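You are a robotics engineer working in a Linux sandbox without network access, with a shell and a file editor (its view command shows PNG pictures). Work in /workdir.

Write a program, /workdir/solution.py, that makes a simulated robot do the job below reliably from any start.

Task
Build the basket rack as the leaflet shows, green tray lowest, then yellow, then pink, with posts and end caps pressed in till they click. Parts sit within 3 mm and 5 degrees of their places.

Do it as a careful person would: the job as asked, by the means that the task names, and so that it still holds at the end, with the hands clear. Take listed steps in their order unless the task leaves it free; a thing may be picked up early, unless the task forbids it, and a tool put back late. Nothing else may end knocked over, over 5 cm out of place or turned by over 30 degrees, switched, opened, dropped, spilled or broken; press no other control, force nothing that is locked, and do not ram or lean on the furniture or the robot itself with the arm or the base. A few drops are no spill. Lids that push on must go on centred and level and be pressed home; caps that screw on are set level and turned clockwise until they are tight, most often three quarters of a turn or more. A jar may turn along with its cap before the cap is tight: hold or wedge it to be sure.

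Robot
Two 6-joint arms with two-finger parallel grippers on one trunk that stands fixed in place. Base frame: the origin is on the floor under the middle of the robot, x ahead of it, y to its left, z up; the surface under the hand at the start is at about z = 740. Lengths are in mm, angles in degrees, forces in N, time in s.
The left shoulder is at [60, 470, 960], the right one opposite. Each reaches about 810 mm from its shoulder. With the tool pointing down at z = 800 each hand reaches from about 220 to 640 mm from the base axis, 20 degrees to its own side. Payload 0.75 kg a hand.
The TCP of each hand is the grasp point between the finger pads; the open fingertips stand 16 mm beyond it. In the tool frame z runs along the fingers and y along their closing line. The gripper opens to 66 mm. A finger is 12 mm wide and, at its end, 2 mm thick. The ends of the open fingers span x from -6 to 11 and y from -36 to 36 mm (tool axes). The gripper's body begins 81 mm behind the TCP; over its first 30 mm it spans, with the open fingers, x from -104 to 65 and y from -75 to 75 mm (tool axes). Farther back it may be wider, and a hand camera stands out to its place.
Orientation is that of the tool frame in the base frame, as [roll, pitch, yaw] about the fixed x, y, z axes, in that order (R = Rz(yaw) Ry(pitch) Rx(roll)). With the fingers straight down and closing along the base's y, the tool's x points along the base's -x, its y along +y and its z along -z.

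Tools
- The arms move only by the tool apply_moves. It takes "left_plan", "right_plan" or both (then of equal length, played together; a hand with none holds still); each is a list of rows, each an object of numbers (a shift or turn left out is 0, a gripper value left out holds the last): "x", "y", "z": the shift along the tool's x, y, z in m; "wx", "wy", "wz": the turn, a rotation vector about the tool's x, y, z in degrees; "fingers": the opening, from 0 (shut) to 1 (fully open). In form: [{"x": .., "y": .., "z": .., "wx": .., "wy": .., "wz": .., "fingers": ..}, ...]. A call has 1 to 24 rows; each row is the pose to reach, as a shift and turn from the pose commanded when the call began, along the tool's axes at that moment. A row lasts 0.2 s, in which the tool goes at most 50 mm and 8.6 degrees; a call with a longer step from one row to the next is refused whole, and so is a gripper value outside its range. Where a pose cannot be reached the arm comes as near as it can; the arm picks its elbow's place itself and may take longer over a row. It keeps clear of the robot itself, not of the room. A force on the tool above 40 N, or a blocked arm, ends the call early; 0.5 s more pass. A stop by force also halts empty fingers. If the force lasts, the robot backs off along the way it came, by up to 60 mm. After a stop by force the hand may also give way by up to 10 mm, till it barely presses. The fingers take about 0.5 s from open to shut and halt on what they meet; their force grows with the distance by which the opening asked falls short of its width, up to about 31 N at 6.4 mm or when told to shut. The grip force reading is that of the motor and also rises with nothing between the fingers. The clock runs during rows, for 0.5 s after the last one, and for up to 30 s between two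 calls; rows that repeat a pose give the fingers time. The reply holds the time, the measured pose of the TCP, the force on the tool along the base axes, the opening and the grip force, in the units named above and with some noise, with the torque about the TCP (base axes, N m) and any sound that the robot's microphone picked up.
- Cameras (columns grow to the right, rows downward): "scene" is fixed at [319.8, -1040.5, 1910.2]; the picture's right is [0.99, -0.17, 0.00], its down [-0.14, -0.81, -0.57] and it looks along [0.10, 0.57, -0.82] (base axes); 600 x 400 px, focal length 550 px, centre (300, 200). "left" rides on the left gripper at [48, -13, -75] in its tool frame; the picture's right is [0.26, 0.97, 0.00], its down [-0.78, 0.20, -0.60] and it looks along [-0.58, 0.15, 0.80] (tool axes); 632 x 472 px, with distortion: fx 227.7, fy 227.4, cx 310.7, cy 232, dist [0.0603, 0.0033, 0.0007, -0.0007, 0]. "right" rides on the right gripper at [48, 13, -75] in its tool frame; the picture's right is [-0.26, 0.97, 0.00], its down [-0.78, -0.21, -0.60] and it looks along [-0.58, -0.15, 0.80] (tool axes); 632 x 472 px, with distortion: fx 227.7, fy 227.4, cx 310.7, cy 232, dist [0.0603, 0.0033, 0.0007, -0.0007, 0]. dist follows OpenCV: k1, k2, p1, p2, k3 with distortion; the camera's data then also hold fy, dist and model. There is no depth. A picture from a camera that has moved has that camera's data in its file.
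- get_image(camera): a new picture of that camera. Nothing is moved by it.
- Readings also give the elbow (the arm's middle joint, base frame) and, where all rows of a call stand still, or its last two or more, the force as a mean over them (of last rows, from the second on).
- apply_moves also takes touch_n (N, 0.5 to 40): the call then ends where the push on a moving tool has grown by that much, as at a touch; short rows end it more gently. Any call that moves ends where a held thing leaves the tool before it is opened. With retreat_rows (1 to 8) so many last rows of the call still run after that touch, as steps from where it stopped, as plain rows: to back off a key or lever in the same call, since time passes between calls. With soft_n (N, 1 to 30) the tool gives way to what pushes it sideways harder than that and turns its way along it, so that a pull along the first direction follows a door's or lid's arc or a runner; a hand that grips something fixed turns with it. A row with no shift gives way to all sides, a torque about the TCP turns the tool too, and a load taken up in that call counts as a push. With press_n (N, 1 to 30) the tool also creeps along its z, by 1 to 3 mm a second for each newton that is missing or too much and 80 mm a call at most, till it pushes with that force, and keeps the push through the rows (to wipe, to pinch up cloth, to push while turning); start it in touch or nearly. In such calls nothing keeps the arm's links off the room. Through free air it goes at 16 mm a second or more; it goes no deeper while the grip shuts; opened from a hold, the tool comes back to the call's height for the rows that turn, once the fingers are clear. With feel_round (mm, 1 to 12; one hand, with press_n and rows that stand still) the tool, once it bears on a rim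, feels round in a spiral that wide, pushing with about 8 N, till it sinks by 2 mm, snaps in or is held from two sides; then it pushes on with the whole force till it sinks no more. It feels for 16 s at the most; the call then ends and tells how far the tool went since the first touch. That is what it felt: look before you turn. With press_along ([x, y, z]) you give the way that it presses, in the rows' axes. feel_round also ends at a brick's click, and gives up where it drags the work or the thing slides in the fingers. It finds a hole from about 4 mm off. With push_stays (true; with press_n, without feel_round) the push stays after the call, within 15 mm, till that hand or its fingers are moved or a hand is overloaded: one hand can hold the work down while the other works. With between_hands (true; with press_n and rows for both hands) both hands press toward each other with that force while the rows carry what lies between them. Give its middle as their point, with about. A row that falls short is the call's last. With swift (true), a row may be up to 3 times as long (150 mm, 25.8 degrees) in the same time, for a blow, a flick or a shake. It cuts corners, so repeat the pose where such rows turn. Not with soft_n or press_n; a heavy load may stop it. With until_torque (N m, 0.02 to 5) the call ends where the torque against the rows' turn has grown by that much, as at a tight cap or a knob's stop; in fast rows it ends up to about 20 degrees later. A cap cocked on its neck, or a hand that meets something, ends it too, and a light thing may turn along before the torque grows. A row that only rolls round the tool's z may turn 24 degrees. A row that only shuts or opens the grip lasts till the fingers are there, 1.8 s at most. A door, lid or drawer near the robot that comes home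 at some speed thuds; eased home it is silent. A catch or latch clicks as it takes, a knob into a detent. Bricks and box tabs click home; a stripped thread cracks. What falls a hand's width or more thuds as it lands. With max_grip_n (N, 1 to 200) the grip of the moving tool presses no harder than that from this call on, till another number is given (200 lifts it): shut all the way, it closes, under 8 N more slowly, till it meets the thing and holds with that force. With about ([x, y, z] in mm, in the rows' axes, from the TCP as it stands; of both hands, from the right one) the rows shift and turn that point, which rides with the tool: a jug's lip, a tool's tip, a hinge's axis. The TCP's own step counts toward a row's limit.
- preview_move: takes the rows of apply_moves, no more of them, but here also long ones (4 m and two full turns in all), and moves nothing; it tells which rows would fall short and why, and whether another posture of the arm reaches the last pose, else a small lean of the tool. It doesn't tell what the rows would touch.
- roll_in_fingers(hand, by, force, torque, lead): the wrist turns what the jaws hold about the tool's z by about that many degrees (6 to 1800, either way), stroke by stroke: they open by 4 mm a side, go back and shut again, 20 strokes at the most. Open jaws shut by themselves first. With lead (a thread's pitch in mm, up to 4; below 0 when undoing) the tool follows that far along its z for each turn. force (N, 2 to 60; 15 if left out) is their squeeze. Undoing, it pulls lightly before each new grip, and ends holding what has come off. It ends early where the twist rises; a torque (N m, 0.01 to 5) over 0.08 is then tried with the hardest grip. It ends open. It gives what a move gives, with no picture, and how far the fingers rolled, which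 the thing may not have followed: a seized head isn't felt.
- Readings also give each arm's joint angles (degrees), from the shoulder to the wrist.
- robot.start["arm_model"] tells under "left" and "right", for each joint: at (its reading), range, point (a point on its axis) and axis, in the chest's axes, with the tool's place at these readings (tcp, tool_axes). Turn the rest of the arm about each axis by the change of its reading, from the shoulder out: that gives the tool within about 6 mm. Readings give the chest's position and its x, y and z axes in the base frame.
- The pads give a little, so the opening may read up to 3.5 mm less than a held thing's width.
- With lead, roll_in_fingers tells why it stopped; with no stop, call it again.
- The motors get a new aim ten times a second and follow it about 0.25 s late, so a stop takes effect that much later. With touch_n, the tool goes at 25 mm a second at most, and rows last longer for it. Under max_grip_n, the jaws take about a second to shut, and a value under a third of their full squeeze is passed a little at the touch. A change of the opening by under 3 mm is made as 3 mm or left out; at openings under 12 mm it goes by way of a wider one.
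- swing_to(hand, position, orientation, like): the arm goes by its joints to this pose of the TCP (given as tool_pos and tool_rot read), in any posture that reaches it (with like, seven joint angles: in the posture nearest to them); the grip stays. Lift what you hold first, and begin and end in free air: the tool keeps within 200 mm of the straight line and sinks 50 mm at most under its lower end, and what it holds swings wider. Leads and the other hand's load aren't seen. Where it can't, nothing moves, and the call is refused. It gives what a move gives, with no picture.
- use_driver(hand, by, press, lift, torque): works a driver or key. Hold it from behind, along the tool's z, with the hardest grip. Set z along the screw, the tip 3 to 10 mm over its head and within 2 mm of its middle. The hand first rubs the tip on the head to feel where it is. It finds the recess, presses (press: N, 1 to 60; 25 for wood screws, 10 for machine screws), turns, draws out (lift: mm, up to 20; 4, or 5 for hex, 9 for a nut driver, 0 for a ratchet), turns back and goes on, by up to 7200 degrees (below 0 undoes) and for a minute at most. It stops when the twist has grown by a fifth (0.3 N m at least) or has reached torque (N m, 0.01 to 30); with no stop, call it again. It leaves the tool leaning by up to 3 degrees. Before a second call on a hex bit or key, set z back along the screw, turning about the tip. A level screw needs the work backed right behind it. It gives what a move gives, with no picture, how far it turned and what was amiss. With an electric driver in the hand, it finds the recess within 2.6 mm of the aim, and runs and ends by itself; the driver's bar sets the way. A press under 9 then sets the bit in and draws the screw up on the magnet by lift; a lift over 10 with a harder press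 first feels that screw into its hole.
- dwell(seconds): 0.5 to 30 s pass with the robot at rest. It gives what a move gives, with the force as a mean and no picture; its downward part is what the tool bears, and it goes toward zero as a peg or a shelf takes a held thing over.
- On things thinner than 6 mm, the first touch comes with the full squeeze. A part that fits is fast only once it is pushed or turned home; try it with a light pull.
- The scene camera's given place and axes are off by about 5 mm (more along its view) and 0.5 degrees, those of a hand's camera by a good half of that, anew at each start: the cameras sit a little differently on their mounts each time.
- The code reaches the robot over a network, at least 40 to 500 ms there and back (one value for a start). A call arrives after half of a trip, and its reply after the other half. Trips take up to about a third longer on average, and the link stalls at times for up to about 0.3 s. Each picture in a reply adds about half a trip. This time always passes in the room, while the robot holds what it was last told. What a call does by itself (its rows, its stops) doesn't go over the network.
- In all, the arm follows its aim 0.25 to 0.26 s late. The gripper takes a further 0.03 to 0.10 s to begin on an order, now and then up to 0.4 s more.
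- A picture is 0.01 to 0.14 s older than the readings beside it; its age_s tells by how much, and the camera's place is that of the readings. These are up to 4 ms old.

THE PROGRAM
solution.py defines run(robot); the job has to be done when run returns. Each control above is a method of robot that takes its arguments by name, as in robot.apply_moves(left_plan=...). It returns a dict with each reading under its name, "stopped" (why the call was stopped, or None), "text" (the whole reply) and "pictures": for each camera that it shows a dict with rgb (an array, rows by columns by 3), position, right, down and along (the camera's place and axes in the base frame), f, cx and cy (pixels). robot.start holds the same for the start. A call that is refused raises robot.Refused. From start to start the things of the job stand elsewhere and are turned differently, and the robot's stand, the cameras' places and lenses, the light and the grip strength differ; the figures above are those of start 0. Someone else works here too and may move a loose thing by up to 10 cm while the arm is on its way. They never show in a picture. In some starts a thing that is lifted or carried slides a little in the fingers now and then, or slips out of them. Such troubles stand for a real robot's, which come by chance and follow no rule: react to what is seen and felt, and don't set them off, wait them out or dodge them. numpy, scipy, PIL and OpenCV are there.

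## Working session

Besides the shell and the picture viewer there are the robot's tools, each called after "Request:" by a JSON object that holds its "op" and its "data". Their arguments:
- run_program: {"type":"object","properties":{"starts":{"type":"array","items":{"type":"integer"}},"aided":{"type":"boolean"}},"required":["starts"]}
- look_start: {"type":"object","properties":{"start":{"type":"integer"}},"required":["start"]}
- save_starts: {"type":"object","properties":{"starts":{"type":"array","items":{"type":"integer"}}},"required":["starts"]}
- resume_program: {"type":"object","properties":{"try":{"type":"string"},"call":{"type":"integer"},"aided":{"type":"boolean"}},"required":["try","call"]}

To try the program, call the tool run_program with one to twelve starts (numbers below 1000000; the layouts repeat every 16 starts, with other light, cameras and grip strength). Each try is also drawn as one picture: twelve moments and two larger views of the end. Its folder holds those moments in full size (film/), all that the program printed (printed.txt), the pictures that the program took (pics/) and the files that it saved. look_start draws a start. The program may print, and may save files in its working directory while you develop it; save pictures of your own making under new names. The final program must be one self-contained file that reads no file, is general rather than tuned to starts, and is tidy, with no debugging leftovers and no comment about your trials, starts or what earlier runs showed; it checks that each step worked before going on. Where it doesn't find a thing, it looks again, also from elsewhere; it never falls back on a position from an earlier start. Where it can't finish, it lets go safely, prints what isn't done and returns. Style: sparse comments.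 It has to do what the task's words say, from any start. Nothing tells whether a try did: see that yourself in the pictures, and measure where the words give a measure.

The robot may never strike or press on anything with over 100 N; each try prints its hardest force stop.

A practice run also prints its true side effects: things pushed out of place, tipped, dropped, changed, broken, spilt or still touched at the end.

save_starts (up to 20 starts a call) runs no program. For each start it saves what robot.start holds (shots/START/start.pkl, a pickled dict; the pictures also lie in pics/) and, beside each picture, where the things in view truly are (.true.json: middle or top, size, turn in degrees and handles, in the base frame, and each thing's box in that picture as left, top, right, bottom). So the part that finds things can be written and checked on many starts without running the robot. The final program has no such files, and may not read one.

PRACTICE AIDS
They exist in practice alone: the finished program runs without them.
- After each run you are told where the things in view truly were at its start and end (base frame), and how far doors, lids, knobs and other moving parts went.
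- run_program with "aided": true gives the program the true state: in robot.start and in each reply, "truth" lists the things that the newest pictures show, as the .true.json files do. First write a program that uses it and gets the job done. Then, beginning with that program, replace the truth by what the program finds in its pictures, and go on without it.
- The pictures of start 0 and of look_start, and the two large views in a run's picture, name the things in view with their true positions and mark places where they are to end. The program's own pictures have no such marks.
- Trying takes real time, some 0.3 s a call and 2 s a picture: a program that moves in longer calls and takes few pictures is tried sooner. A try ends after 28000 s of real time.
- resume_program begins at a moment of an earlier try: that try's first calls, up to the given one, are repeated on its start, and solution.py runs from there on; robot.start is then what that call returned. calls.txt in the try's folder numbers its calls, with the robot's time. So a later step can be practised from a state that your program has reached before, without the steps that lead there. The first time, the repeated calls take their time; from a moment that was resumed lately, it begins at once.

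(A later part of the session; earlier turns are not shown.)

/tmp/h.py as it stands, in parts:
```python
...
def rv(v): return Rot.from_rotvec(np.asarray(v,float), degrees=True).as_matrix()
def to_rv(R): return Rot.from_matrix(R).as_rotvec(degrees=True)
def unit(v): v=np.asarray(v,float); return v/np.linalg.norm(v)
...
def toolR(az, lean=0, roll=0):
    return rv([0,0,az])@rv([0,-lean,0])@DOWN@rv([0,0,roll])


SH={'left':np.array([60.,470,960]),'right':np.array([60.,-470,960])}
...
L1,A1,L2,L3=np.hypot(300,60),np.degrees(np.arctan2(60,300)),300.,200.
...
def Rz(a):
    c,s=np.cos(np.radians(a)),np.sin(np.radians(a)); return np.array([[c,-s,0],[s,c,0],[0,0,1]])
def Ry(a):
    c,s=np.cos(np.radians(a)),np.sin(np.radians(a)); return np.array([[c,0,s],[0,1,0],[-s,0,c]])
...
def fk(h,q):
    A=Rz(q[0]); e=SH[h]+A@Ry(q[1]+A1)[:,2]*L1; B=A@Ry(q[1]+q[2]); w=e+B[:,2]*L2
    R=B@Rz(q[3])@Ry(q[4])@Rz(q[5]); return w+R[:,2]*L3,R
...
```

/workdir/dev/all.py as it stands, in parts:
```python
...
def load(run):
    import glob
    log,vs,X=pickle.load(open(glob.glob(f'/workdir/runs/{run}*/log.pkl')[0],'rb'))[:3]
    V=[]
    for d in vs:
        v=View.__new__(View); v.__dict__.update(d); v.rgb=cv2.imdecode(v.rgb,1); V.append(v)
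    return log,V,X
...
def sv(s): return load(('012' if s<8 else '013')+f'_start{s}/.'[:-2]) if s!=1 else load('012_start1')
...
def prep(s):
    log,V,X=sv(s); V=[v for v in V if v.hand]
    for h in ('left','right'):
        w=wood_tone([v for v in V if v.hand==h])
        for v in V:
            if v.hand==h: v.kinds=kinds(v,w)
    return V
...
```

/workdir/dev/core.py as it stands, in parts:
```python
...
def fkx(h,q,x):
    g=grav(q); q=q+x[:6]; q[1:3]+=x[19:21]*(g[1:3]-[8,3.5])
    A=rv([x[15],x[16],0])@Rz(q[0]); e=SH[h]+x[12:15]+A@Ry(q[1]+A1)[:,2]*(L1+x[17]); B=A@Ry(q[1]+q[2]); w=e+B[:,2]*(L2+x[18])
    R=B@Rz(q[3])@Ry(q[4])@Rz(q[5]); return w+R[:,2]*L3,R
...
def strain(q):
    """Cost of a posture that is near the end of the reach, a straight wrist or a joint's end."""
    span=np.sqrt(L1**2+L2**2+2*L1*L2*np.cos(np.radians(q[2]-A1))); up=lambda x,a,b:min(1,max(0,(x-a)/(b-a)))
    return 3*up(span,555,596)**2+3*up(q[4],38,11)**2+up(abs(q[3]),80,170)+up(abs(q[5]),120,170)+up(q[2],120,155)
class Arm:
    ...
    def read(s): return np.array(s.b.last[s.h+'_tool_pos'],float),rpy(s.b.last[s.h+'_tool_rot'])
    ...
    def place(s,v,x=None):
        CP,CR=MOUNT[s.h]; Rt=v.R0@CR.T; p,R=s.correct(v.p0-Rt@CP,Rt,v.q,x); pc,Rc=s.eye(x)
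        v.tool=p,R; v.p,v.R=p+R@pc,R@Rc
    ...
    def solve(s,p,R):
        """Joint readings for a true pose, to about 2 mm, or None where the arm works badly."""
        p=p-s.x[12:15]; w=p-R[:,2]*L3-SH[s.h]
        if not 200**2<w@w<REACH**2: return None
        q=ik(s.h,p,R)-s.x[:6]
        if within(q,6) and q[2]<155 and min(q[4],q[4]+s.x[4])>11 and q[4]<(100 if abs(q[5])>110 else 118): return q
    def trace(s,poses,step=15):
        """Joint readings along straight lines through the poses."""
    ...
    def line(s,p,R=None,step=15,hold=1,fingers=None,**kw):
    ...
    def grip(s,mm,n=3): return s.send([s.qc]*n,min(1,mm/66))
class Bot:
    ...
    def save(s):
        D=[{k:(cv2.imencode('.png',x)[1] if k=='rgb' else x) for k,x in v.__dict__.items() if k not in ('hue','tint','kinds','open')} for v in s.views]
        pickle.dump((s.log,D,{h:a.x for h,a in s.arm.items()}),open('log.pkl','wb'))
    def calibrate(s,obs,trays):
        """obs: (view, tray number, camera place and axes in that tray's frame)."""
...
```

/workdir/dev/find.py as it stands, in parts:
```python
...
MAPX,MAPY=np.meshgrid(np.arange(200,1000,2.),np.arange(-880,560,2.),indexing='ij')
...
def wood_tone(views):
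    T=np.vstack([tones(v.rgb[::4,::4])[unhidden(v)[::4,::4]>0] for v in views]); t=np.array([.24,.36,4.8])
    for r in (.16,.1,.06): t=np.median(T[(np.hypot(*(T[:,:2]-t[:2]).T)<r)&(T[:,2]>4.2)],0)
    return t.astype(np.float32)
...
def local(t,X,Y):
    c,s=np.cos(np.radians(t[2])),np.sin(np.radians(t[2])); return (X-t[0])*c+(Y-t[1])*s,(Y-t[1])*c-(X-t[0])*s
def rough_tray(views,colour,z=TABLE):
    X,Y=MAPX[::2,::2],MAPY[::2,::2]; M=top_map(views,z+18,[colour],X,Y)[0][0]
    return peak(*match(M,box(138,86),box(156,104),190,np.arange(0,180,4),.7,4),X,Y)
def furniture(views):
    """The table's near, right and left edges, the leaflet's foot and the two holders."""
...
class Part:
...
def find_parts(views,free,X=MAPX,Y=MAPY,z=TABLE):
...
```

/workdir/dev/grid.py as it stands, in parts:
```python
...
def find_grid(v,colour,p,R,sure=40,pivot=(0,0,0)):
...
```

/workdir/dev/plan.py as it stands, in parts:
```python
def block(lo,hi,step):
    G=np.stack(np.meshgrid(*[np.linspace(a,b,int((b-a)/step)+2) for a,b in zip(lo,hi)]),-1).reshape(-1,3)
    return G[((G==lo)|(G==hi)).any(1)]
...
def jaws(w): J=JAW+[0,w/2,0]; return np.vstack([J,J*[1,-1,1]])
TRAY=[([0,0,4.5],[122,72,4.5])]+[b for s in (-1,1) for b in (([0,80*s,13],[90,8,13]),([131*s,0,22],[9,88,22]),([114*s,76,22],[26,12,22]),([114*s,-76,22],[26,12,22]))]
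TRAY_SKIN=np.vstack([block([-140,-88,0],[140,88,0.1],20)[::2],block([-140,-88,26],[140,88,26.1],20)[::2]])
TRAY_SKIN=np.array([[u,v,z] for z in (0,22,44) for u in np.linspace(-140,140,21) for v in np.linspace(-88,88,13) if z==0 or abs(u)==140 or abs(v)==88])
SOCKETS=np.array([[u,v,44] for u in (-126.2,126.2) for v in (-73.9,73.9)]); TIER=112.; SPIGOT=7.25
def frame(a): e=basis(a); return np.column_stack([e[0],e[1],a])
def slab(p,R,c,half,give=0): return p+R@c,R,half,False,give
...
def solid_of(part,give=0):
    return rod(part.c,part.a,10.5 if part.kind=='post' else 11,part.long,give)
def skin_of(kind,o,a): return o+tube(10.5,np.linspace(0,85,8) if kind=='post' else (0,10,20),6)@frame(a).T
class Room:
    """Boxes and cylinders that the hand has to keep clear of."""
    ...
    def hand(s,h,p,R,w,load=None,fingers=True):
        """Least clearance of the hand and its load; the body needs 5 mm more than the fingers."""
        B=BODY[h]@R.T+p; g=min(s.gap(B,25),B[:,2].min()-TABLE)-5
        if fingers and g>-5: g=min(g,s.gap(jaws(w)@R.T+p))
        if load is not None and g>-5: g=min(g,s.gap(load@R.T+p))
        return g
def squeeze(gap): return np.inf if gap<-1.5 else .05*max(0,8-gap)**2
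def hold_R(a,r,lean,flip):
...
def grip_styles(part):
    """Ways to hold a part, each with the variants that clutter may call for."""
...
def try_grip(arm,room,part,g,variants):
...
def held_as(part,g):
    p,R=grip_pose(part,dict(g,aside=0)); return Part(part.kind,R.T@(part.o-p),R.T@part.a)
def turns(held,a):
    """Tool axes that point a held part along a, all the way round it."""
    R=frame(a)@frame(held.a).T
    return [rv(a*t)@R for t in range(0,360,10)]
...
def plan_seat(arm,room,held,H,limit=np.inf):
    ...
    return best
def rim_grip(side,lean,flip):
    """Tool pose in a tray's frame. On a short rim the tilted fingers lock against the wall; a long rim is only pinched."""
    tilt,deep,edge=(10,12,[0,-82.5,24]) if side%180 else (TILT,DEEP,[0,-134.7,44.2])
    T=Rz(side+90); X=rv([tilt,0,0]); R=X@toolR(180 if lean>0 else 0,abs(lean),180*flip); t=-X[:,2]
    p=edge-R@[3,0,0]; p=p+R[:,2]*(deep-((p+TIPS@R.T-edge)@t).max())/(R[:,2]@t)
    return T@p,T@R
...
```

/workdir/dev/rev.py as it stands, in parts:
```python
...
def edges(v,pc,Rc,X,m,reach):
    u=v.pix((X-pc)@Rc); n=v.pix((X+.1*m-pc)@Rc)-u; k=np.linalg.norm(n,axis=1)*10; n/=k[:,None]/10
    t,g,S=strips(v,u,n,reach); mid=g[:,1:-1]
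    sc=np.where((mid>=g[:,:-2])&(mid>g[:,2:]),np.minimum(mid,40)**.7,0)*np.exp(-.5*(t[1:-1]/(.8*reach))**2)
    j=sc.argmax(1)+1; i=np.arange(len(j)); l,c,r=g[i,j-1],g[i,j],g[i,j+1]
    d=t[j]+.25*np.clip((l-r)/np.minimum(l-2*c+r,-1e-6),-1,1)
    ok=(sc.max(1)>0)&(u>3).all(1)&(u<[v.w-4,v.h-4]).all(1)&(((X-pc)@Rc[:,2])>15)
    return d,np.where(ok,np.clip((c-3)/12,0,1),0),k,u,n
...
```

View /workdir/start0/pics/000_scene.png

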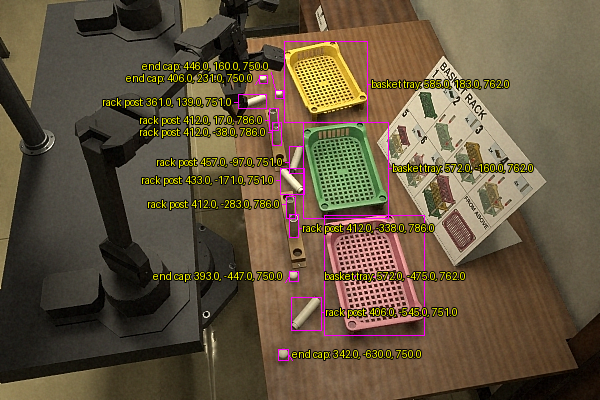

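```bash
cd /workdir/dev; python3 - <<'P'
s=open('plan.py').read()
s=s.replace("TRAY_SKIN=np.vstack([block([-140,-88,0],[140,88,0.1],20)[::2],block([-140,-88,26],[140,88,26.1],20)[::2]])\n","")
i=s.index("def squeeze(gap)")
s=s[:i]+'''    def posture(s,arm,q,w,load=None):
        """Least clearance of the whole arm, and the height of its lowest point."""
        p,R=fkx(arm.h,q,arm.x); low=(jaws(w) if load is None else np.vstack([jaws(w),load]))@R[2]
        return np.array([min(s.hand(arm.h,p,R,w,load),s.gap(forearm(arm.h,q),55)-35),low.min()+p[2]])
def forearm(h,q):
    return SH[h]+Rz(q[0])@(Ry(q[1]+A1)[:,2]*L1+np.arange(0,L2+1,30)[:,None]*Ry(q[1]+q[2])[:,2])
def bearing(d): return np.degrees(np.arctan2(d[1],d[0]))
def flat(t,z=TABLE): return np.array([t[0],t[1],z]),Rz(t[2])
def plan_of(p,R): return np.array([p[0],p[1],bearing(R[:,0])])
def raised(arm,q,dz):
    p,R=fkx(arm.h,q,arm.x)
    for pull in (0,.3,.6,1):
        t=arm.solve(p+UP*dz-Rz(q[0])[:,0]*dz*pull,R)
        if t is not None and np.abs(t-q).max()<60: return t
def route(arm,room,start,goal,w,load=None):
    """Joint path that keeps clear and high, save where it leaves the start and nears the goal."""
    ends=[(fk(arm.h,q)[0],room.posture(arm,q,w,load)-[1.5,4]) for q in (start,goal)]; known={}
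    def clear(a,b):
        key=a.tobytes()+b.tobytes()
        if key not in known:
            n=int(max(np.abs(b-a)*[1,1,.8,.4,.4,.4])/2)+1
            known[key]=all((room.posture(arm,q,w,load)>=np.min([[16,TABLE+100]]+[g+.2*np.linalg.norm(fk(arm.h,q)[0]-p) for p,g in ends],0)).all()
                           for q in (a+(b-a)*i/n for i in range(1,n+1)))
        return known[key]
    ups=[[[]]+[[t] for t in (raised(arm,q,dz) for dz in (50,110,190)) if t is not None] for q in (start,goal)]
    drawn=[np.array([q[0],-25,85,0,100,q[5]]) for q in (start,goal)]
    ways=[[start]+a+mid+b+[goal] for a in ups[0] for b in ups[1] for mid in ([],[np.mean(drawn,0)],drawn)]
    for way in sorted(ways,key=lambda way:np.linalg.norm(np.diff(way,axis=0)*[1,1,1,.4,.4,.2],axis=1).sum()):
        if all(clear(a,b) for a,b in zip(way,way[1:])): return way[1:]
'''+s[i:]
i=s.index("def rim_grip")
s=s[:i]+'''def plan_grip(arm,room,part,then=None,limit=np.inf):
    """Cheapest grip on a part, counting what then(held) asks for the way on."""
    best=limit,None; later={}
    for cost,g,variants in sorted(grip_styles(part),key=lambda t:t[0]):
        if cost>=best[0]: break
        key=g['lean'],g['flip'],g['along'],g['deep']
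        if cost+later.get(key,0)>=best[0]: continue
        found=try_grip(arm,room,part,g,variants)
        if not found: continue
        if key not in later: later[key]=then(held_as(part,g)) if then else 0
        if cost+found[0]+later[key]<best[0]: best=cost+found[0]+later[key],dict(found[1],variants=variants)
    return best
def rim_grip(side,lean):
    """A tray's pose in the tool frame. On a short rim the tilted fingers lock against the wall; a long rim is only pinched."""
    tilt,deep,edge=(10,12,[0,-82.5,24]) if side%180 else (31,33,[0,-134.7,44.2])
    T=Rz(side+90); X=rv([tilt,0,0]); R=X@toolR(180 if lean>0 else 0,abs(lean)); t=-X[:,2]
    p=edge-R@[3,0,0]; p=p+R[:,2]*(deep-((p+TIPS@R.T-edge)@t).max())/(R[:,2]@t)
    return -R.T@p,(T@R).T
def tool_at(hold,p,R): Rt=R@hold[1].T; return p-Rt@hold[0],Rt
def skin_at(p,R): return TRAY_SKIN@R.T+p
def rim_cost(arm,room,body_room,hold,pose):
    """Cost of coming to a tray's rim or leaving it."""
    p,R=tool_at(hold,*pose); way=[p,p-R[:,2]*22,p-R[:,2]*48,p-R[:,2]*48+UP*35]; Q=[arm.solve(t,R) for t in way]
    if any(q is None for q in Q) or np.ptp(Q,axis=0).max()>50: return np.inf
    gap=min(min(room.hand(arm.h,t,R,30),body_room.hand(arm.h,t,R,30,fingers=False)+3) for t in way)
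    return squeeze(gap)+max(map(strain,Q[:2]))
def haul(arm,room,hold,start,goal,drag=False):
    """Cost and joint path that take a held tray, kept level, from start to goal."""
    skin=skin_at(*hold); a,b=plan_of(*start),plan_of(*goal); b[2]=a[2]+(b[2]-a[2]+180)%360-180; best=np.inf,None
    low=max(start[0][2],goal[0][2]); heights=[low] if drag else [max(low+dz,TABLE+40) for dz in (4,45,75,120)]
    for i,z in enumerate(heights):
        for pull in (0,50,110,-50):
            extra=.3*i+abs(pull)/100
            if extra>=best[0]: continue
            corners=[flat(t,z) for t in (a,(a+b)/2-[pull,0,0],b)]
            legs=[arm.trace([tool_at(hold,*t) for t in leg],20) for leg in ([start,corners[0]],corners,[corners[2],goal])]
            if any(leg is None for leg in legs): continue
            gaps=[room.posture(arm,q,20,skin)[0] for q in legs[1]]
            gap=min(max(gaps)*0+min(gaps[2:] or gaps)+2 if drag else min(gaps)-8,*(room.posture(arm,q,20,skin)[0]+2 for q in legs[2]))
            Q=legs[0]+legs[1][1:]+legs[2][1:]; cost=extra+squeeze(gap)+.5*max(map(strain,Q))
            if cost<best[0]: best=cost,Q
    return best
'''
s=s.replace("max(gaps)*0+","")
open('plan.py','w').write(s)
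P
cat > world.py <<'P'

COLOURS=('green','yellow','pink')
def rect_gap(t,P,half=(140,88)):
    u,v=local(t,P[...,0],P[...,1]); return np.hypot(np.maximum(abs(u)-half[0],0),np.maximum(abs(v)-half[1],0))
def rect_edge(t,half=(140,88)): return block([-half[0],-half[1]],half,15)@Rz(t[2])[:2,:2].T+t[:2]
def over(x,a,scale): return max(0,(x-a)/scale)**2
def spans(P): return np.array([np.hypot(*(P[...,:2]-SH[h][:2]).T) for h in SH])
class World:
    """What is known of the things on the table, and the choice of the next move."""
    def __init__(s,arms):
        s.arms=arms; s.trays={}; s.loose=[]; s.seated=set(); s.top=0; s.holders=[]; s.leaflet=None; s.edges=None; s.site=None
    @property
    def rack(s): return plan_of(*s.trays[COLOURS[s.top]])
    @property
    def kind(s): return 'cap' if s.top==2 else 'post'
    def socket(s,k): p,R=s.trays[COLOURS[s.top]]; return p+R@SOCKETS[k]
    def vacant(s): return [k for k in range(4) if (s.top,k) not in s.seated]
    def place_tray(s,colour,p,R):
        n=COLOURS.index(colour); s.trays[colour]=p,R
        if n<=s.top:
            for i in range(s.top+1):
                if i!=n: s.trays[COLOURS[i]]=flat(plan_of(p,R),p[2]+(i-n)*TIER)
    def room(s,skip=(),finished=False,extra=()):
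        S=list(extra)+[slab(*flat(t),[0,0,12],[100,17,12]) for t in s.holders]+[slab(*flat(t),[0,0,1],[115,17,1]) for t in s.holders]
        if s.leaflet is not None:
            p,R=flat(s.leaflet); S+=[slab(p,R@Ry(26),[20,0,148],[20,212,152],-8),slab(p,R,[130,0,60],[75,212,60],-8)]
        trays,seated=s.trays,s.seated
        if finished: trays={c:flat(s.site,TABLE+n*TIER) for n,c in enumerate(COLOURS)}; seated=[(n,k) for n in range(2) for k in range(4)]
        S+=[slab(p,R,c,half) for colour,(p,R) in trays.items() if colour not in skip for c,half in TRAY]
        for n,k in seated:
            p,R=trays[COLOURS[n]]; S.append(solid_of(Part('cap' if n==2 else 'post',p+R@SOCKETS[k]-UP*SPIGOT,UP)))
        S+=[solid_of(p) for p in s.loose if p not in skip and not (finished and p.kind=='post' and p.a[2]>.7)]
        return Room(S)
    def fixed_gap(s,t):
        """Room between a tray at t and the holders, the leaflet and the table's edges."""
        E=rect_edge(t); near,right,left=s.edges
        gaps=[rect_gap(h,E,(115,17)).min() for h in s.holders]+[E[:,0].min()-near,near+680-E[:,0].max(),E[:,1].min()-right+8,left-E[:,1].max()+8]
        if s.leaflet is not None: gaps.append(rect_gap(s.leaflet+np.r_[Rz(s.leaflet[2])[:2,0]*100,0],E,(100,212)).min()-8)
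        return min(gaps)
    def part_gap(s,t,part): return rect_gap(t,part.o+part.a*np.linspace(0,part.long,5)[:,None]).min()-11
    def tray_gap(s,t,other): return rect_gap(t,np.vstack([rect_edge(other),other[:2]])).min()
    def site_cost(s,t):
        p,R=flat(t); rims=spans(p+np.array([[-135,0,0],[135,0,0]])@R.T).min(1)
        cost=sum(over(d,680,25) for d in spans(p+SOCKETS@R.T).min(0))+sum(over(d,630,30) for d in rims)+over(-s.fixed_gap(t),-45,25)
        cost+=sum(2.5*(g<8)+.4*(g<45) for g in (s.part_gap(t,part) for part in s.loose))
        return cost+sum(2*(s.tray_gap(t,plan_of(*s.trays[c]))<15) for c in COLOURS[1:])
    def choose_site(s):
        sites=[np.array([x,y,-90.]) for x in np.arange(460,700,10) for y in np.arange(-160,120,10)]
        best=min((t for t in sites if s.fixed_gap(t)>12),key=s.site_cost,default=s.rack)
        s.site=best if s.site_cost(best)+2<s.site_cost(s.rack) else s.rack
    def plan_fetch(s,parts,sockets):
        """Cheapest way to take one of the parts straight to one of the sockets: cost, arm, part, grip."""
        ranks=sorted((p for p in s.loose if p.kind==s.kind),key=lambda p:p.c[1]); best=12,None; room=s.room(); seats={}
        def onward(arm,held):
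            key=arm.h,held.o.round().tobytes(),held.a.round(2).tobytes()
            if key not in seats: seats[key]=s.plan_socket(arm,held,sockets,room)[0]
            return seats[key]
        for part in parts:
            for arm in s.arms:
                leftish=(ranks.index(part)+.5)/len(ranks); bias=2*(1-leftish if arm.h=='left' else leftish)
                if np.hypot(*(part.c-SH[arm.h])[:2])>790: continue
                cost,g=plan_grip(arm,s.room([part]),part,lambda held:onward(arm,held),best[0]-bias)
                if g: best=cost+bias,(arm,part,g)
        return best[1]
    def plan_socket(s,arm,held,sockets,room):
        best=np.inf,None
        for k in sockets:
            if np.hypot(*(s.socket(k)-SH[arm.h])[:2])<790:
                cost,R,q=plan_seat(arm,room,held,s.socket(k),best[0])
                if R is not None: best=cost,(k,R,q)
        return best
    def far_first(s):
        return sorted(s.vacant(),key=lambda k:-spans(s.socket(k)).min())
    def hemmed_in(s):
        """Parts that no hand could take once the rack stands."""
        return [p for p in s.loose if s.part_gap(s.site,p)<130 and not any(plan_grip(arm,s.room([p],True),p,limit=5)[1] for arm in s.arms)]
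    def plan_lay(s,arm,held,taker,skip=()):
        """A clear spot to lay a held part down where the arm taker can take it well: cost, tool pose, part."""
        near,right,left=s.edges; room=s.room(skip); later=s.room(skip,True); spots=[]
        for x in np.arange(near+50,near+400,15):
            for y in np.arange(right+80,left-60,20):
                c=np.array([x,y,TABLE+11]); far=max(np.hypot(*(c-SH[a.h])[:2]) for a in (arm,taker)); close=np.hypot(*(c-SH[arm.h])[:2])
                gap=min(room.gap(c[None],80),rect_gap(s.site,c)-50,x-near)
                if far<680 and gap>28: spots.append((over(far,480,100)+over(-close,-380,80)+over(-gap,-80,30),len(spots),c))
        best=np.inf,None; down=np.cross(held.a,[0,1,0]); down=unit(down*np.sign(down[2]))
        for cost,_,c in sorted(spots)[:40]:
            if cost>=best[0]: break
            if held.kind=='cap' and held.a[2]<0: ways=[(R,Part('cap',c-UP*11,UP)) for R in turns(held,UP)[::2]]
            else:
                axes=[Rz(az)[:,0] for az in range(0,360,20)]; own=np.column_stack([held.a,down,np.cross(held.a,down)])
                ways=[(np.column_stack([a,-UP,np.cross(a,-UP)])@own.T,Part(held.kind,c-a*held.long/2,a)) for a in axes]
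            for R,part in ways:
                p=part.o-R@held.o; p[2]=max(p[2],TABLE+1.5-(jaws(21)@R[2]).min()); Q=[arm.solve(t,R) for t in (p,p+UP*60)]
                if any(q is None for q in Q) or np.ptp(Q,axis=0).max()>45: continue
                skin=skin_of(part.kind,part.o,part.a); gap=min(room.gap(skin,40),skin[:,0].min()-near)
                total=cost+strain(Q[0])+squeeze(gap-14)+squeeze(room.hand(arm.h,p,R,34)-4)
                if total<best[0]:
                    more,g=plan_grip(taker,later,part,limit=min(4,best[0]-total))
                    if g: best=total+more,(p,R,part)
        return best
    def plan_relay(s,parts,taker=None):
        """Cheapest way to lay one of the parts down in a better place: arm, part, grip, taker."""
        best=20,None
        for part in parts:
            for arm in s.arms:
                to=taker or arm; lays={}
                def onward(held):
                    key=round(np.degrees(np.arccos(held.a[2]))),held.a[0]>0
                    if key not in lays: lays[key]=s.plan_lay(arm,held,to,[part])[0]
                    return lays[key]
                if np.hypot(*(part.c-SH[arm.h])[:2])>790: continue
                cost,g=plan_grip(arm,s.room([part]),part,onward,best[0])
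                if g: best=cost,(arm,part,g,to)
        return best[1]
    def perch(s): return flat(s.rack,s.trays[COLOURS[s.top]][0][2]+TIER+32)
    def plan_carry(s,colour,goals,start=None,drag=False):
        """Cheapest way to take a tray to one of the goals (cost, pose): cost, (arm, grip, goal)."""
        start=start or s.trays[colour]; room=s.room([colour]); best=14,None
        with_tray=lambda p,R:Room([slab(p,R,c,half) for c,half in TRAY])
        for arm in s.arms:
            for side in (0,90,180,270) if drag else (0,180):
                for lean in (20,-20,35,-35):
                    hold=rim_grip(side,lean); first=rim_cost(arm,room,with_tray(*start),hold,start)+.4*(abs(lean)>20)+drag
                    for extra,(p,R) in goals:
                        for goal in ((p,R),(p,R@Rz(180))):
                            turn=np.linalg.norm(to_rv(start[1].T@goal[1])); cost=first+extra+turn/90
                            if cost>=best[0] or turn>(40 if drag else 150): continue
                            cost+=rim_cost(arm,room,with_tray(*goal),hold,goal)
                            if cost<best[0]: cost+=haul(arm,room,hold,start,goal,drag)[0]
                            if cost<best[0]: best=cost,(arm,hold,goal,drag)
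        return best
    def plan_shift(s,colour):
        """A move of a tray to a clear place from which it lifts well."""
        now=plan_of(*s.trays[colour]); others=[plan_of(*s.trays[c]) for c in COLOURS if c!=colour]+[s.site]; goals=[]
        for yaw in (now[2],-90):
            for dx in range(-240,121,20):
                for dy in range(-240,241,20):
                    t=np.array([now[0]+dx,now[1]+dy,yaw]); p,R=flat(t)
                    rim=spans(p+np.array([[-135,0,0],[135,0,0]])@R.T).min(); cost=np.hypot(dx,dy)/150+over(rim,560,40)+over(-rim,-400,40)
                    if cost>8 or np.hypot(dx,dy)<30: continue
                    gap=min(s.fixed_gap(t),*(s.tray_gap(t,o)-4 for o in others))
                    if gap>4: gap=min([gap]+[s.part_gap(t,part) for part in s.loose])
                    if gap>4: goals.append((cost+over(-gap,-30,14),len(goals),(p,R)))
        goals=[(cost,pose) for cost,_,pose in sorted(goals)[:30]]
        return s.plan_carry(colour,goals[:8])[1] or s.plan_carry(colour,goals,drag=True)[1]
    def next_move(s):
        """The next thing to do, as the name of a Job method and its arguments."""
        if s.top==0 and not s.seated:
            if s.site is None: s.choose_site()
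            if np.hypot(*(s.site-s.rack)[:2])>15:
                for colour in COLOURS[1:]:
                    if s.tray_gap(s.site,plan_of(*s.trays[colour]))<10:
                        move=s.plan_shift(colour)
                        if move: return 'take_tray',colour,*move
                move=s.plan_relay([p for p in s.loose if s.part_gap(s.site,p)<6])
                if move: return 'relay',*move
                goals=[(0,flat(s.site))]; move=s.plan_carry('green',goals)[1] or s.plan_carry('green',goals,drag=True)[1]
                if move: return 'take_tray','green',*move
        s.site=s.rack; order=s.far_first(); parts=[p for p in s.loose if p.kind==s.kind]; urgent=s.hemmed_in() if s.top<2 else []
        first=[p for p in urgent if p in parts]
        for k in order:
            move=s.plan_fetch(first,[k])
            if not move and len(order)-order.index(k)<=2:
                move=s.plan_relay(urgent)
                if move: return 'relay',*move
            move=move or s.plan_fetch(parts,[k])
            if move: return 'fetch',*move,k
            taker=min(s.arms,key=lambda a:np.linalg.norm(s.socket(k)-SH[a.h])); move=s.plan_relay(parts,taker)
            if move: return 'relay',*move
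        if order or s.top==2: return None
        move=s.plan_relay(urgent)
        if move: return 'relay',*move
        colour=COLOURS[s.top+1]; move=s.plan_carry(colour,[(0,s.perch())])[1] or s.plan_shift(colour)
        return move and ('take_tray',colour,*move)
P
cat > mkworld.py <<'P'
exec(open('dev/all.py').read())
COLS=('green','yellow','pink')
class R0: pass
out={}
for s in range(16):
    V=prep(s); r=R0(); r.start=sv(s)[0][0][2]; b=Bot(r)
    for v in V: b.arm[v.hand].place(v)
    trays=np.array([rough_tray(V,c)[1] for c in COLS])
    for sure in (40,8):
        obs=[]
        for v in V:
            for k,t in enumerate(trays):
                if np.hypot(*(v.p[:2]-t[:2]))>420: continue
                g=find_grid(v,COLS[k],np.r_[t[:2],TABLE],Rz(t[2]),sure)
                if g and g['n']>45 and g['margin']>(4 if sure>10 else 1.5): obs.append((v,k,g['R'].T@(v.p-g['p']),g['R'].T@v.R))
        trays,E=b.calibrate(obs,trays)
        for v in V: b.arm[v.hand].place(v)
    ed,lf,ho=furniture(V)
    u,w=local(lf,MAPX,MAPY); free=(MAPX>ed[0])&(MAPY>ed[1])&(MAPY<ed[2])&~((u>-10)&(abs(w)<300))&(MAPX<900)
    P=find_parts(V,free)
    out[s]=dict(start=r.start,x={h:a.x for h,a in b.arm.items()},wood={h:wood_tone([v for v in V if v.hand==h]) for h in b.arm},trays=trays,edges=ed,leaflet=lf,holders=ho,parts=[(p.kind,p.o,p.a) for p in P])
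pickle.dump(out,open('dev/worlds.pkl','wb'))
P
cd /workdir; time python3 dev/mkworld.py
cat > dev/t5.py <<'P'
exec(open('dev/all.py').read())
for _f in ('plan','world'): exec(open(f'/workdir/dev/{_f}.py').read())
W=pickle.load(open('dev/worlds.pkl','rb'))
class R0: pass
def world(s):
    d=W[s]; r=R0(); r.start=d['start']; b=Bot(r)
    for h in b.arm: b.arm[h].x=d['x'][h]
    w=World(list(b.arm.values())); w.trays={c:flat(t) for c,t in zip(COLOURS,d['trays'])}; w.edges,w.leaflet,w.holders=d['edges'],d['leaflet'],d['holders']
    w.loose=[Part(*p) for p in d['parts']]; return w
def draw(w):
    im=np.full((800,1300,3),235,np.uint8); px=lambda P:np.round(np.column_stack([500-P[:,1],1000-P[:,0]])).astype(np.int32)
    def poly(t,half,col,th=2): cv2.polylines(im,[px(np.array([[-1,-1],[1,-1],[1,1],[-1,1]])*half@Rz(t[2])[:2,:2].T+t[:2])],True,col,th)
    for c,col in zip(COLOURS,((0,160,0),(220,180,0),(230,80,160))): poly(plan_of(*w.trays[c]),(140,88),col,4)
    for t in w.holders: poly(t,(100,17),(150,100,50))
    poly(w.leaflet+np.r_[Rz(w.leaflet[2])[:2,0]*100,0],(100,210),(90,90,90)); n,r,l=w.edges; poly(np.array([n+350,(r+l)/2,0]),(350,(l-r)/2),(0,0,0))
    if w.site is not None: poly(w.site,(140,88),(0,0,255),1)
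    for p in w.loose:
        a=px(np.array([p.o+p.a*8,p.o+p.a*(p.long-8)])); cv2.line(im,a[0].tolist(),a[1].tolist(),(0,0,200) if p.kind=='cap' else (60,60,60),20); cv2.circle(im,a[0].tolist(),5,(255,0,0),-1)
    return im
def play(s,w=None):
    w=w or world(s); out=[]; t0=time.time(); I=lambda c:'%d,%d'%tuple(c[:2])
    for step in range(30):
        m=w.next_move()
        if not m: break
        if m[0]=='take_tray':
            _,c,arm,hold,goal,drag=m; out.append(f"{c[0].upper()}{arm.h[0]}{'D' if drag else ''}>{I(goal[0])}")
            if goal[0][2]>TABLE+50: w.top+=1; w.trays[c]=flat(plan_of(*w.trays[COLOURS[w.top-1]]),TABLE+TIER*w.top)
            else: w.trays[c]=goal
        else:
            _,arm,part,g,k=m; held=held_as(part,g); w.loose.remove(part); tag=f"{arm.h[0]}{part.kind[0] if part.a[2]>.7 else 'L'}{g['lean']}{'f'*g['flip']}"+(f"[{g['gap']:.0f}]" if g['gap']<4 else '')
            if m[0]=='relay': p=w.plan_lay(arm,held,k)[1][2]; w.loose.append(p); out.append(f"R{tag}({I(part.c)}>{I(p.c)})")
            else:
                c,(k,R,q)=w.plan_socket(arm,held,[k],w.room()); w.seated.add((w.top,k)); out.append(tag+(f':{c:.1f}' if c>1.5 else ''))
                if not route(arm,w.room(),g['q'],q,21,skin_of(held.kind,held.o,held.a)): out.append('NOROUTE')
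    print(s,'OK' if len(w.seated)==12 else 'FAIL',round(time.time()-t0),*out,flush=True); return w
if __name__=='__main__':
    for s in map(int,sys.argv[1:]): play(s)
P
timeout 300 python3 dev/t5.py 0 1
```

```text
real	2m50.412s
user	2m57.325s
sys	0m3.637s
Traceback (most recent call last):
  File "/workdir/dev/t5.py", line 37, in <module>
    for s in map(int,sys.argv[1:]): play(s)
                                    ~~~~^^^
  File "/workdir/dev/t5.py", line 23, in play
    m=w.next_move()
  File "<string>", line 149, in next_move
  File "<string>", line 49, in choose_site
  File "<string>", line 49, in <genexpr>
  File "<string>", line 36, in fixed_gap
  File "<string>", line 5, in rect_edge
  File "<string>", line 3, in block
ValueError: cannot reshape array of size 520 into shape (3)
```

```bash
cd /workdir; sed -i 's/\]),-1).reshape(-1,3)$/]),-1).reshape(-1,len(lo))/' dev/plan.py; export OMP_NUM_THREADS=1 OPENBLAS_NUM_THREADS=1; (timeout 500 python3 dev/t5.py 0 1 2 3 > /tmp/a.txt 2>&1 &  timeout 500 python3 dev/t5.py 4 5 6 7 > /tmp/b.txt 2>&1; wait); cat /tmp/a.txt /tmp/b.txt
```

```text
Traceback (most recent call last):
  File "/workdir/dev/t5.py", line 37, in <module>
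    for s in map(int,sys.argv[1:]): play(s)
                                    ~~~~^^^
  File "/workdir/dev/t5.py", line 34, in play
    if not route(arm,w.room(),g['q'],q,21,skin_of(held.kind,held.o,held.a)): out.append('NOROUTE')
           ~~~~~^^^^^^^^^^^^^^^^^^^^^^^^^^^^^^^^^^^^^^^^^^^^^^^^^^^^^^^^^^^
  File "<string>", line 56, in route
  File "<string>", line 43, in posture
  File "<string>", line 45, in forearm
ValueError: matmul: Input operand 1 has a mismatch in its core dimension 0, with gufunc signature (n?,k),(k,m?)->(n?,m?) (size 11 is different from 3)
Traceback (most recent call last):
  File "/workdir/dev/t5.py", line 37, in <module>
    for s in map(int,sys.argv[1:]): play(s)
                                    ~~~~^^^
  File "/workdir/dev/t5.py", line 23, in play
    m=w.next_move()
  File "<string>", line 153, in next_move
  File "<string>", line 145, in plan_shift
  File "<string>", line 129, in plan_carry
  File "<string>", line 177, in haul
  File "<string>", line 43, in posture
  File "<string>", line 45, in forearm
ValueError: matmul: Input operand 1 has a mismatch in its core dimension 0, with gufunc signature (n?,k),(k,m?)->(n?,m?) (size 11 is different from 3)
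```

```bash
cd /workdir; python3 - <<'P'
s=open('dev/plan.py').read()
s=s.replace("return SH[h]+Rz(q[0])@(Ry(q[1]+A1)[:,2]*L1+np.arange(0,L2+1,30)[:,None]*Ry(q[1]+q[2])[:,2])","return SH[h]+(Ry(q[1]+A1)[:,2]*L1+np.arange(0,L2+1,30)[:,None]*Ry(q[1]+q[2])[:,2])@Rz(q[0]).T")
open('dev/plan.py','w').write(s)
P
export OMP_NUM_THREADS=1 OPENBLAS_NUM_THREADS=1; (timeout 560 python3 dev/t5.py 0 1 2 3 8 9 10 11 > /tmp/a.txt 2>&1 &  timeout 560 python3 dev/t5.py 4 5 6 7 12 13 14 15 > /tmp/b.txt 2>&1; wait); cat /tmp/a.txt /tmp/b.txt
```

```text
0 FAIL 15 RrL68[4](460,-98>427,-678) rL68 rL60 rp45 rp45 Yl>590,222 Yl>590,262 Yl>590,222 Yl>590,262 Yl>590,222 Yl>590,262 Yl>590,222 Yl>590,262 Yl>590,222 Yl>590,262 Yl>590,222 Yl>590,262 Yl>590,222 Yl>590,262 Yl>590,222 Yl>590,262 Yl>590,222 Yl>590,262 Yl>590,222 Yl>590,262 Yl>590,222 Yl>590,262 Yl>590,222 Yl>590,262 Yl>590,222
1 FAIL 14 rp45 lL60 rp45 rp45 Yl>609,172 Yl>609,212 Yl>609,172 Yl>609,212 Yl>609,172 Yl>609,212 Yl>609,172 Yl>609,212 Yl>609,172 Yl>609,212 Yl>609,172 Yl>609,212 Yl>609,172 Yl>609,212 Yl>609,172 Yl>609,212 Yl>609,172 Yl>609,212 Yl>609,172 Yl>609,212 Yl>609,172 Yl>609,212 Yl>609,172 Yl>609,212 Yl>609,172 Yl>609,212
2 FAIL 22 Rrc25(510,-23>440,-678) rL68 rp45 rp45 rp45 Yl>587,195 Yl>587,235 Yl>587,275 Yl>587,235 Yl>587,275 Yl>587,235 Yl>587,275 Yl>587,235 Yl>587,275 Yl>587,235 Yl>587,275 Yl>587,235 Yl>587,275 Yl>587,235 Yl>587,275 Yl>587,235 Yl>587,275 Yl>587,235 Yl>587,275 Yl>587,235 Yl>587,275 Yl>587,235 Yl>587,275 Yl>587,235 Yl>587,275
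3 FAIL 14 rL68 rL90 lp45 rp45 YlD>606,194 Yl>606,234 Yl>606,274 Yl>606,234 Yl>606,274 Yl>606,234 Yl>606,274 Yl>606,234 Yl>606,274 Yl>606,234 Yl>606,274 Yl>606,234 Yl>606,274 Yl>606,234 Yl>606,274 Yl>606,234 Yl>606,274 Yl>606,234 Yl>606,274 Yl>606,234 Yl>606,274 Yl>606,234 Yl>606,274 Yl>606,234 Yl>606,274 Yl>606,234
8 FAIL 13 rL68:3.0 rL68 rp45 rp45 Yl>565,227 Yl>565,187 Yl>565,227 Yl>565,187 Yl>565,227 Yl>565,187 Yl>565,227 Yl>565,187 Yl>565,227 Yl>565,187 Yl>565,227 Yl>565,187 Yl>565,227 Yl>565,187 Yl>565,227 Yl>565,187 Yl>565,227 Yl>565,187 Yl>565,227 Yl>565,187 Yl>565,227 Yl>565,187 Yl>565,227 Yl>565,187 Yl>565,227 Yl>565,187
9 OK 4 Yl>583,289 Gr>570,-20 lp45 rL90[-1] lp45 rL68 Yl>570,-20 lL60 rp45 rp62 rL68 Pr>648,-498 Pr>608,-498 Pr>570,-20 lc55 rc45 lc45 rc45
10 FAIL 12 Yl>586,280 rL68[1] lp45 rp45 rp45 Yl>586,240 Yl>586,280 Yl>586,240 Yl>586,280 Yl>586,240 Yl>586,280 Yl>586,240 Yl>586,280 Yl>586,240 Yl>586,280 Yl>586,240 Yl>586,280 Yl>586,240 Yl>586,280 Yl>586,240 Yl>586,280 Yl>586,240 Yl>586,280 Yl>586,240 Yl>586,280 Yl>586,240 Yl>586,280 Yl>586,240 Yl>586,280 Yl>586,240
11 FAIL 14 Yl>602,303 rL68 rp45 rL90[-1] rp45 Yl>622,263 Yl>622,223 Yl>622,263 Yl>622,223 Yl>622,263 Yl>622,223 Yl>622,263 Yl>622,223 Yl>622,263 Yl>622,223 Yl>622,263 Yl>622,223 Yl>622,263 Yl>622,223 Yl>622,263 Yl>622,223 Yl>622,263 Yl>622,223 Yl>622,263 Yl>622,223 Yl>622,263 Yl>622,223 Yl>622,263 Yl>622,223 Yl>622,263
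4 OK 11 Yl>616,299 Gr>600,0 rp45 lp55 rL68 lp45 Yl>600,0 rL60 RrL90(360,-249>348,-18) lL60 rL90 NOROUTE rL90 Pr>594,-548 Pr>600,0 rc55 lc55 rc45 lc45
5 FAIL 14 Yl>598,303 rL68 rp45 rp45 rp45 Yl>598,263 Yl>558,263 Yl>598,263 Yl>558,263 Yl>598,263 Yl>558,263 Yl>598,263 Yl>558,263 Yl>598,263 Yl>558,263 Yl>598,263 Yl>558,263 Yl>598,263 Yl>558,263 Yl>598,263 Yl>558,263 Yl>598,263 Yl>558,263 Yl>598,263 Yl>558,263 Yl>598,263 Yl>558,263 Yl>598,263 Yl>558,263 Yl>598,263
6 FAIL 18 rL68[4]:3.1 rL60 rp45 rp45 Yl>589,209 Yl>589,249 Yl>609,209 Yl>609,249 Yl>609,209 Yl>609,249 Yl>609,209 Yl>609,249 Yl>609,209 Yl>609,249 Yl>609,209 Yl>609,249 Yl>609,209 Yl>609,249 Yl>609,209 Yl>609,249 Yl>609,209 Yl>609,249 Yl>609,209 Yl>609,249 Yl>609,209 Yl>609,249 Yl>609,209 Yl>609,249 Yl>609,209 Yl>609,249
7 FAIL 23 rL68[-1] lp45 rp45 rp45 Yl>570,205 Yl>590,245 Yl>630,265 Yl>590,265 Yl>570,225 Yl>570,265 Yl>610,265 Yl>570,265 Yl>610,265 Yl>570,265 Yl>610,265 Yl>570,265 Yl>610,265 Yl>570,265 Yl>610,265 Yl>570,265 Yl>610,265 Yl>570,265 Yl>610,265 Yl>570,265 Yl>610,265 Yl>570,265 Yl>610,265 Yl>570,265 Yl>610,265 Yl>570,265
12 FAIL 28 rL60 lL60 rp45 rp45 Yl>556,145 Yl>556,185 Yl>576,225 Yl>616,225 Yl>576,225 Yl>616,225 Yl>576,225 Yl>616,225 Yl>576,225 Yl>616,225 Yl>576,225 Yl>616,225 Yl>576,225 Yl>616,225 Yl>576,225 Yl>616,225 Yl>576,225 Yl>616,225 Yl>576,225 Yl>616,225 Yl>576,225 Yl>616,225 Yl>576,225 Yl>616,225 Yl>576,225 Yl>616,225
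13 FAIL 5 Yl>622,305 Gr>600,0 rL90[-1]:2.4 lp55 rL60 lp45 Yl>600,0 rp55 lL68[3] rp45 rL90f
14 FAIL 15 Yl>587,299 Gr>590,-10 lp55 rL68 lp45 rp45 Yl>590,-10 lL90 rL60 rL68[4] rL60 PrD>665,-513 PrD>665,-553 PrD>665,-513 PrD>665,-553 PrD>665,-513 PrD>665,-553 PrD>665,-513 PrD>665,-553 PrD>665,-513 PrD>665,-553 PrD>665,-513 PrD>665,-553 PrD>665,-513 PrD>665,-553 PrD>665,-513 PrD>665,-553 PrD>665,-513 PrD>665,-553 PrD>665,-513
15 FAIL 16 rL60 rp45 rp45 rp45 Yl>596,220 Yl>596,260 Yl>596,220 Yl>596,260 Yl>596,220 Yl>596,260 Yl>596,220 Yl>596,260 Yl>596,220 Yl>596,260 Yl>596,220 Yl>596,260 Yl>596,220 Yl>596,260 Yl>596,220 Yl>596,260 Yl>596,220 Yl>596,260 Yl>596,220 Yl>596,260 Yl>596,220 Yl>596,260 Yl>596,220 Yl>596,260 Yl>596,220 Yl>596,260
```

```bash
cd /workdir; cat > /tmp/d.py <<'P'
__name__='x'; exec(open('dev/t5.py').read())
ims=[]
for s in range(16):
    w=world(s); w.choose_site(); print(s,w.site.round(),round(w.site_cost(w.site),1),round(w.site_cost(w.rack),1),np.array(w.edges),w.leaflet.round())
    im=cv2.resize(draw(w)[60:730],None,fx=.36,fy=.36,interpolation=cv2.INTER_AREA); cv2.putText(im,str(s),(25,25),0,.7,(255,0,0),2); ims.append(im)
from PIL import Image
Image.fromarray(np.vstack([np.hstack(ims[i:i+4]) for i in range(0,16,4)])).save('v/a.png')
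P
python3 /tmp/d.py
```

```text
0 [570.  10. -90.] 5.7 16.7 [ 302. -758.  438.] [ 740. -280.   12.]
1 [570.   0. -90.] 2.8 9.4 [ 248. -806.  392.] [ 692. -264.   -8.]
2 [560.  40. -90.] 5.1 25.6 [ 300. -758.  442.] [ 732. -168.   -2.]
3 [570.  20. -90.] 2.9 17.6 [ 306. -752.  446.] [ 724. -224.   -6.]
4 [600.   0. -90.] 4.7 21.7 [ 298. -758.  440.] [ 748. -160.    0.]
5 [570.   0. -90.] 2.0 20.1 [ 300. -754.  442.] [ 724. -116.    4.]
6 [560.  50. -90.] 2.8 13.9 [ 300. -758.  438.] [ 752. -108.   -6.]
7 [560.  40. -90.] 3.3 15.8 [ 298. -758.  440.] [ 708. -156.    6.]
8 [570.  20. -90.] 2.1 18.1 [ 304. -754.  444.] [752.  -8.  -8.]
9 [570. -20. -90.] 2.9 25.0 [ 296. -758.  440.] [ 756. -100.    8.]
10 [560. -20. -90.] 2.9 12.5 [ 294. -756.  442.] [700. -88.  -4.]
11 [590.   0. -90.] 4.0 16.6 [ 296. -756.  442.] [ 720. -188.   -6.]
12 [520.  10. -90.] 2.4 9.1 [ 242. -810.  388.] [ 700. -176.    6.]
13 [600.   0. -90.] 5.8 22.9 [ 348. -710.  486.] [748. -32.   2.]
14 [590. -10. -90.] 3.2 23.3 [ 294. -756.  442.] [ 760. -152.    6.]
15 [580.  20. -90.] 2.8 12.6 [ 296. -764.  434.] [752. -72.   8.]
```

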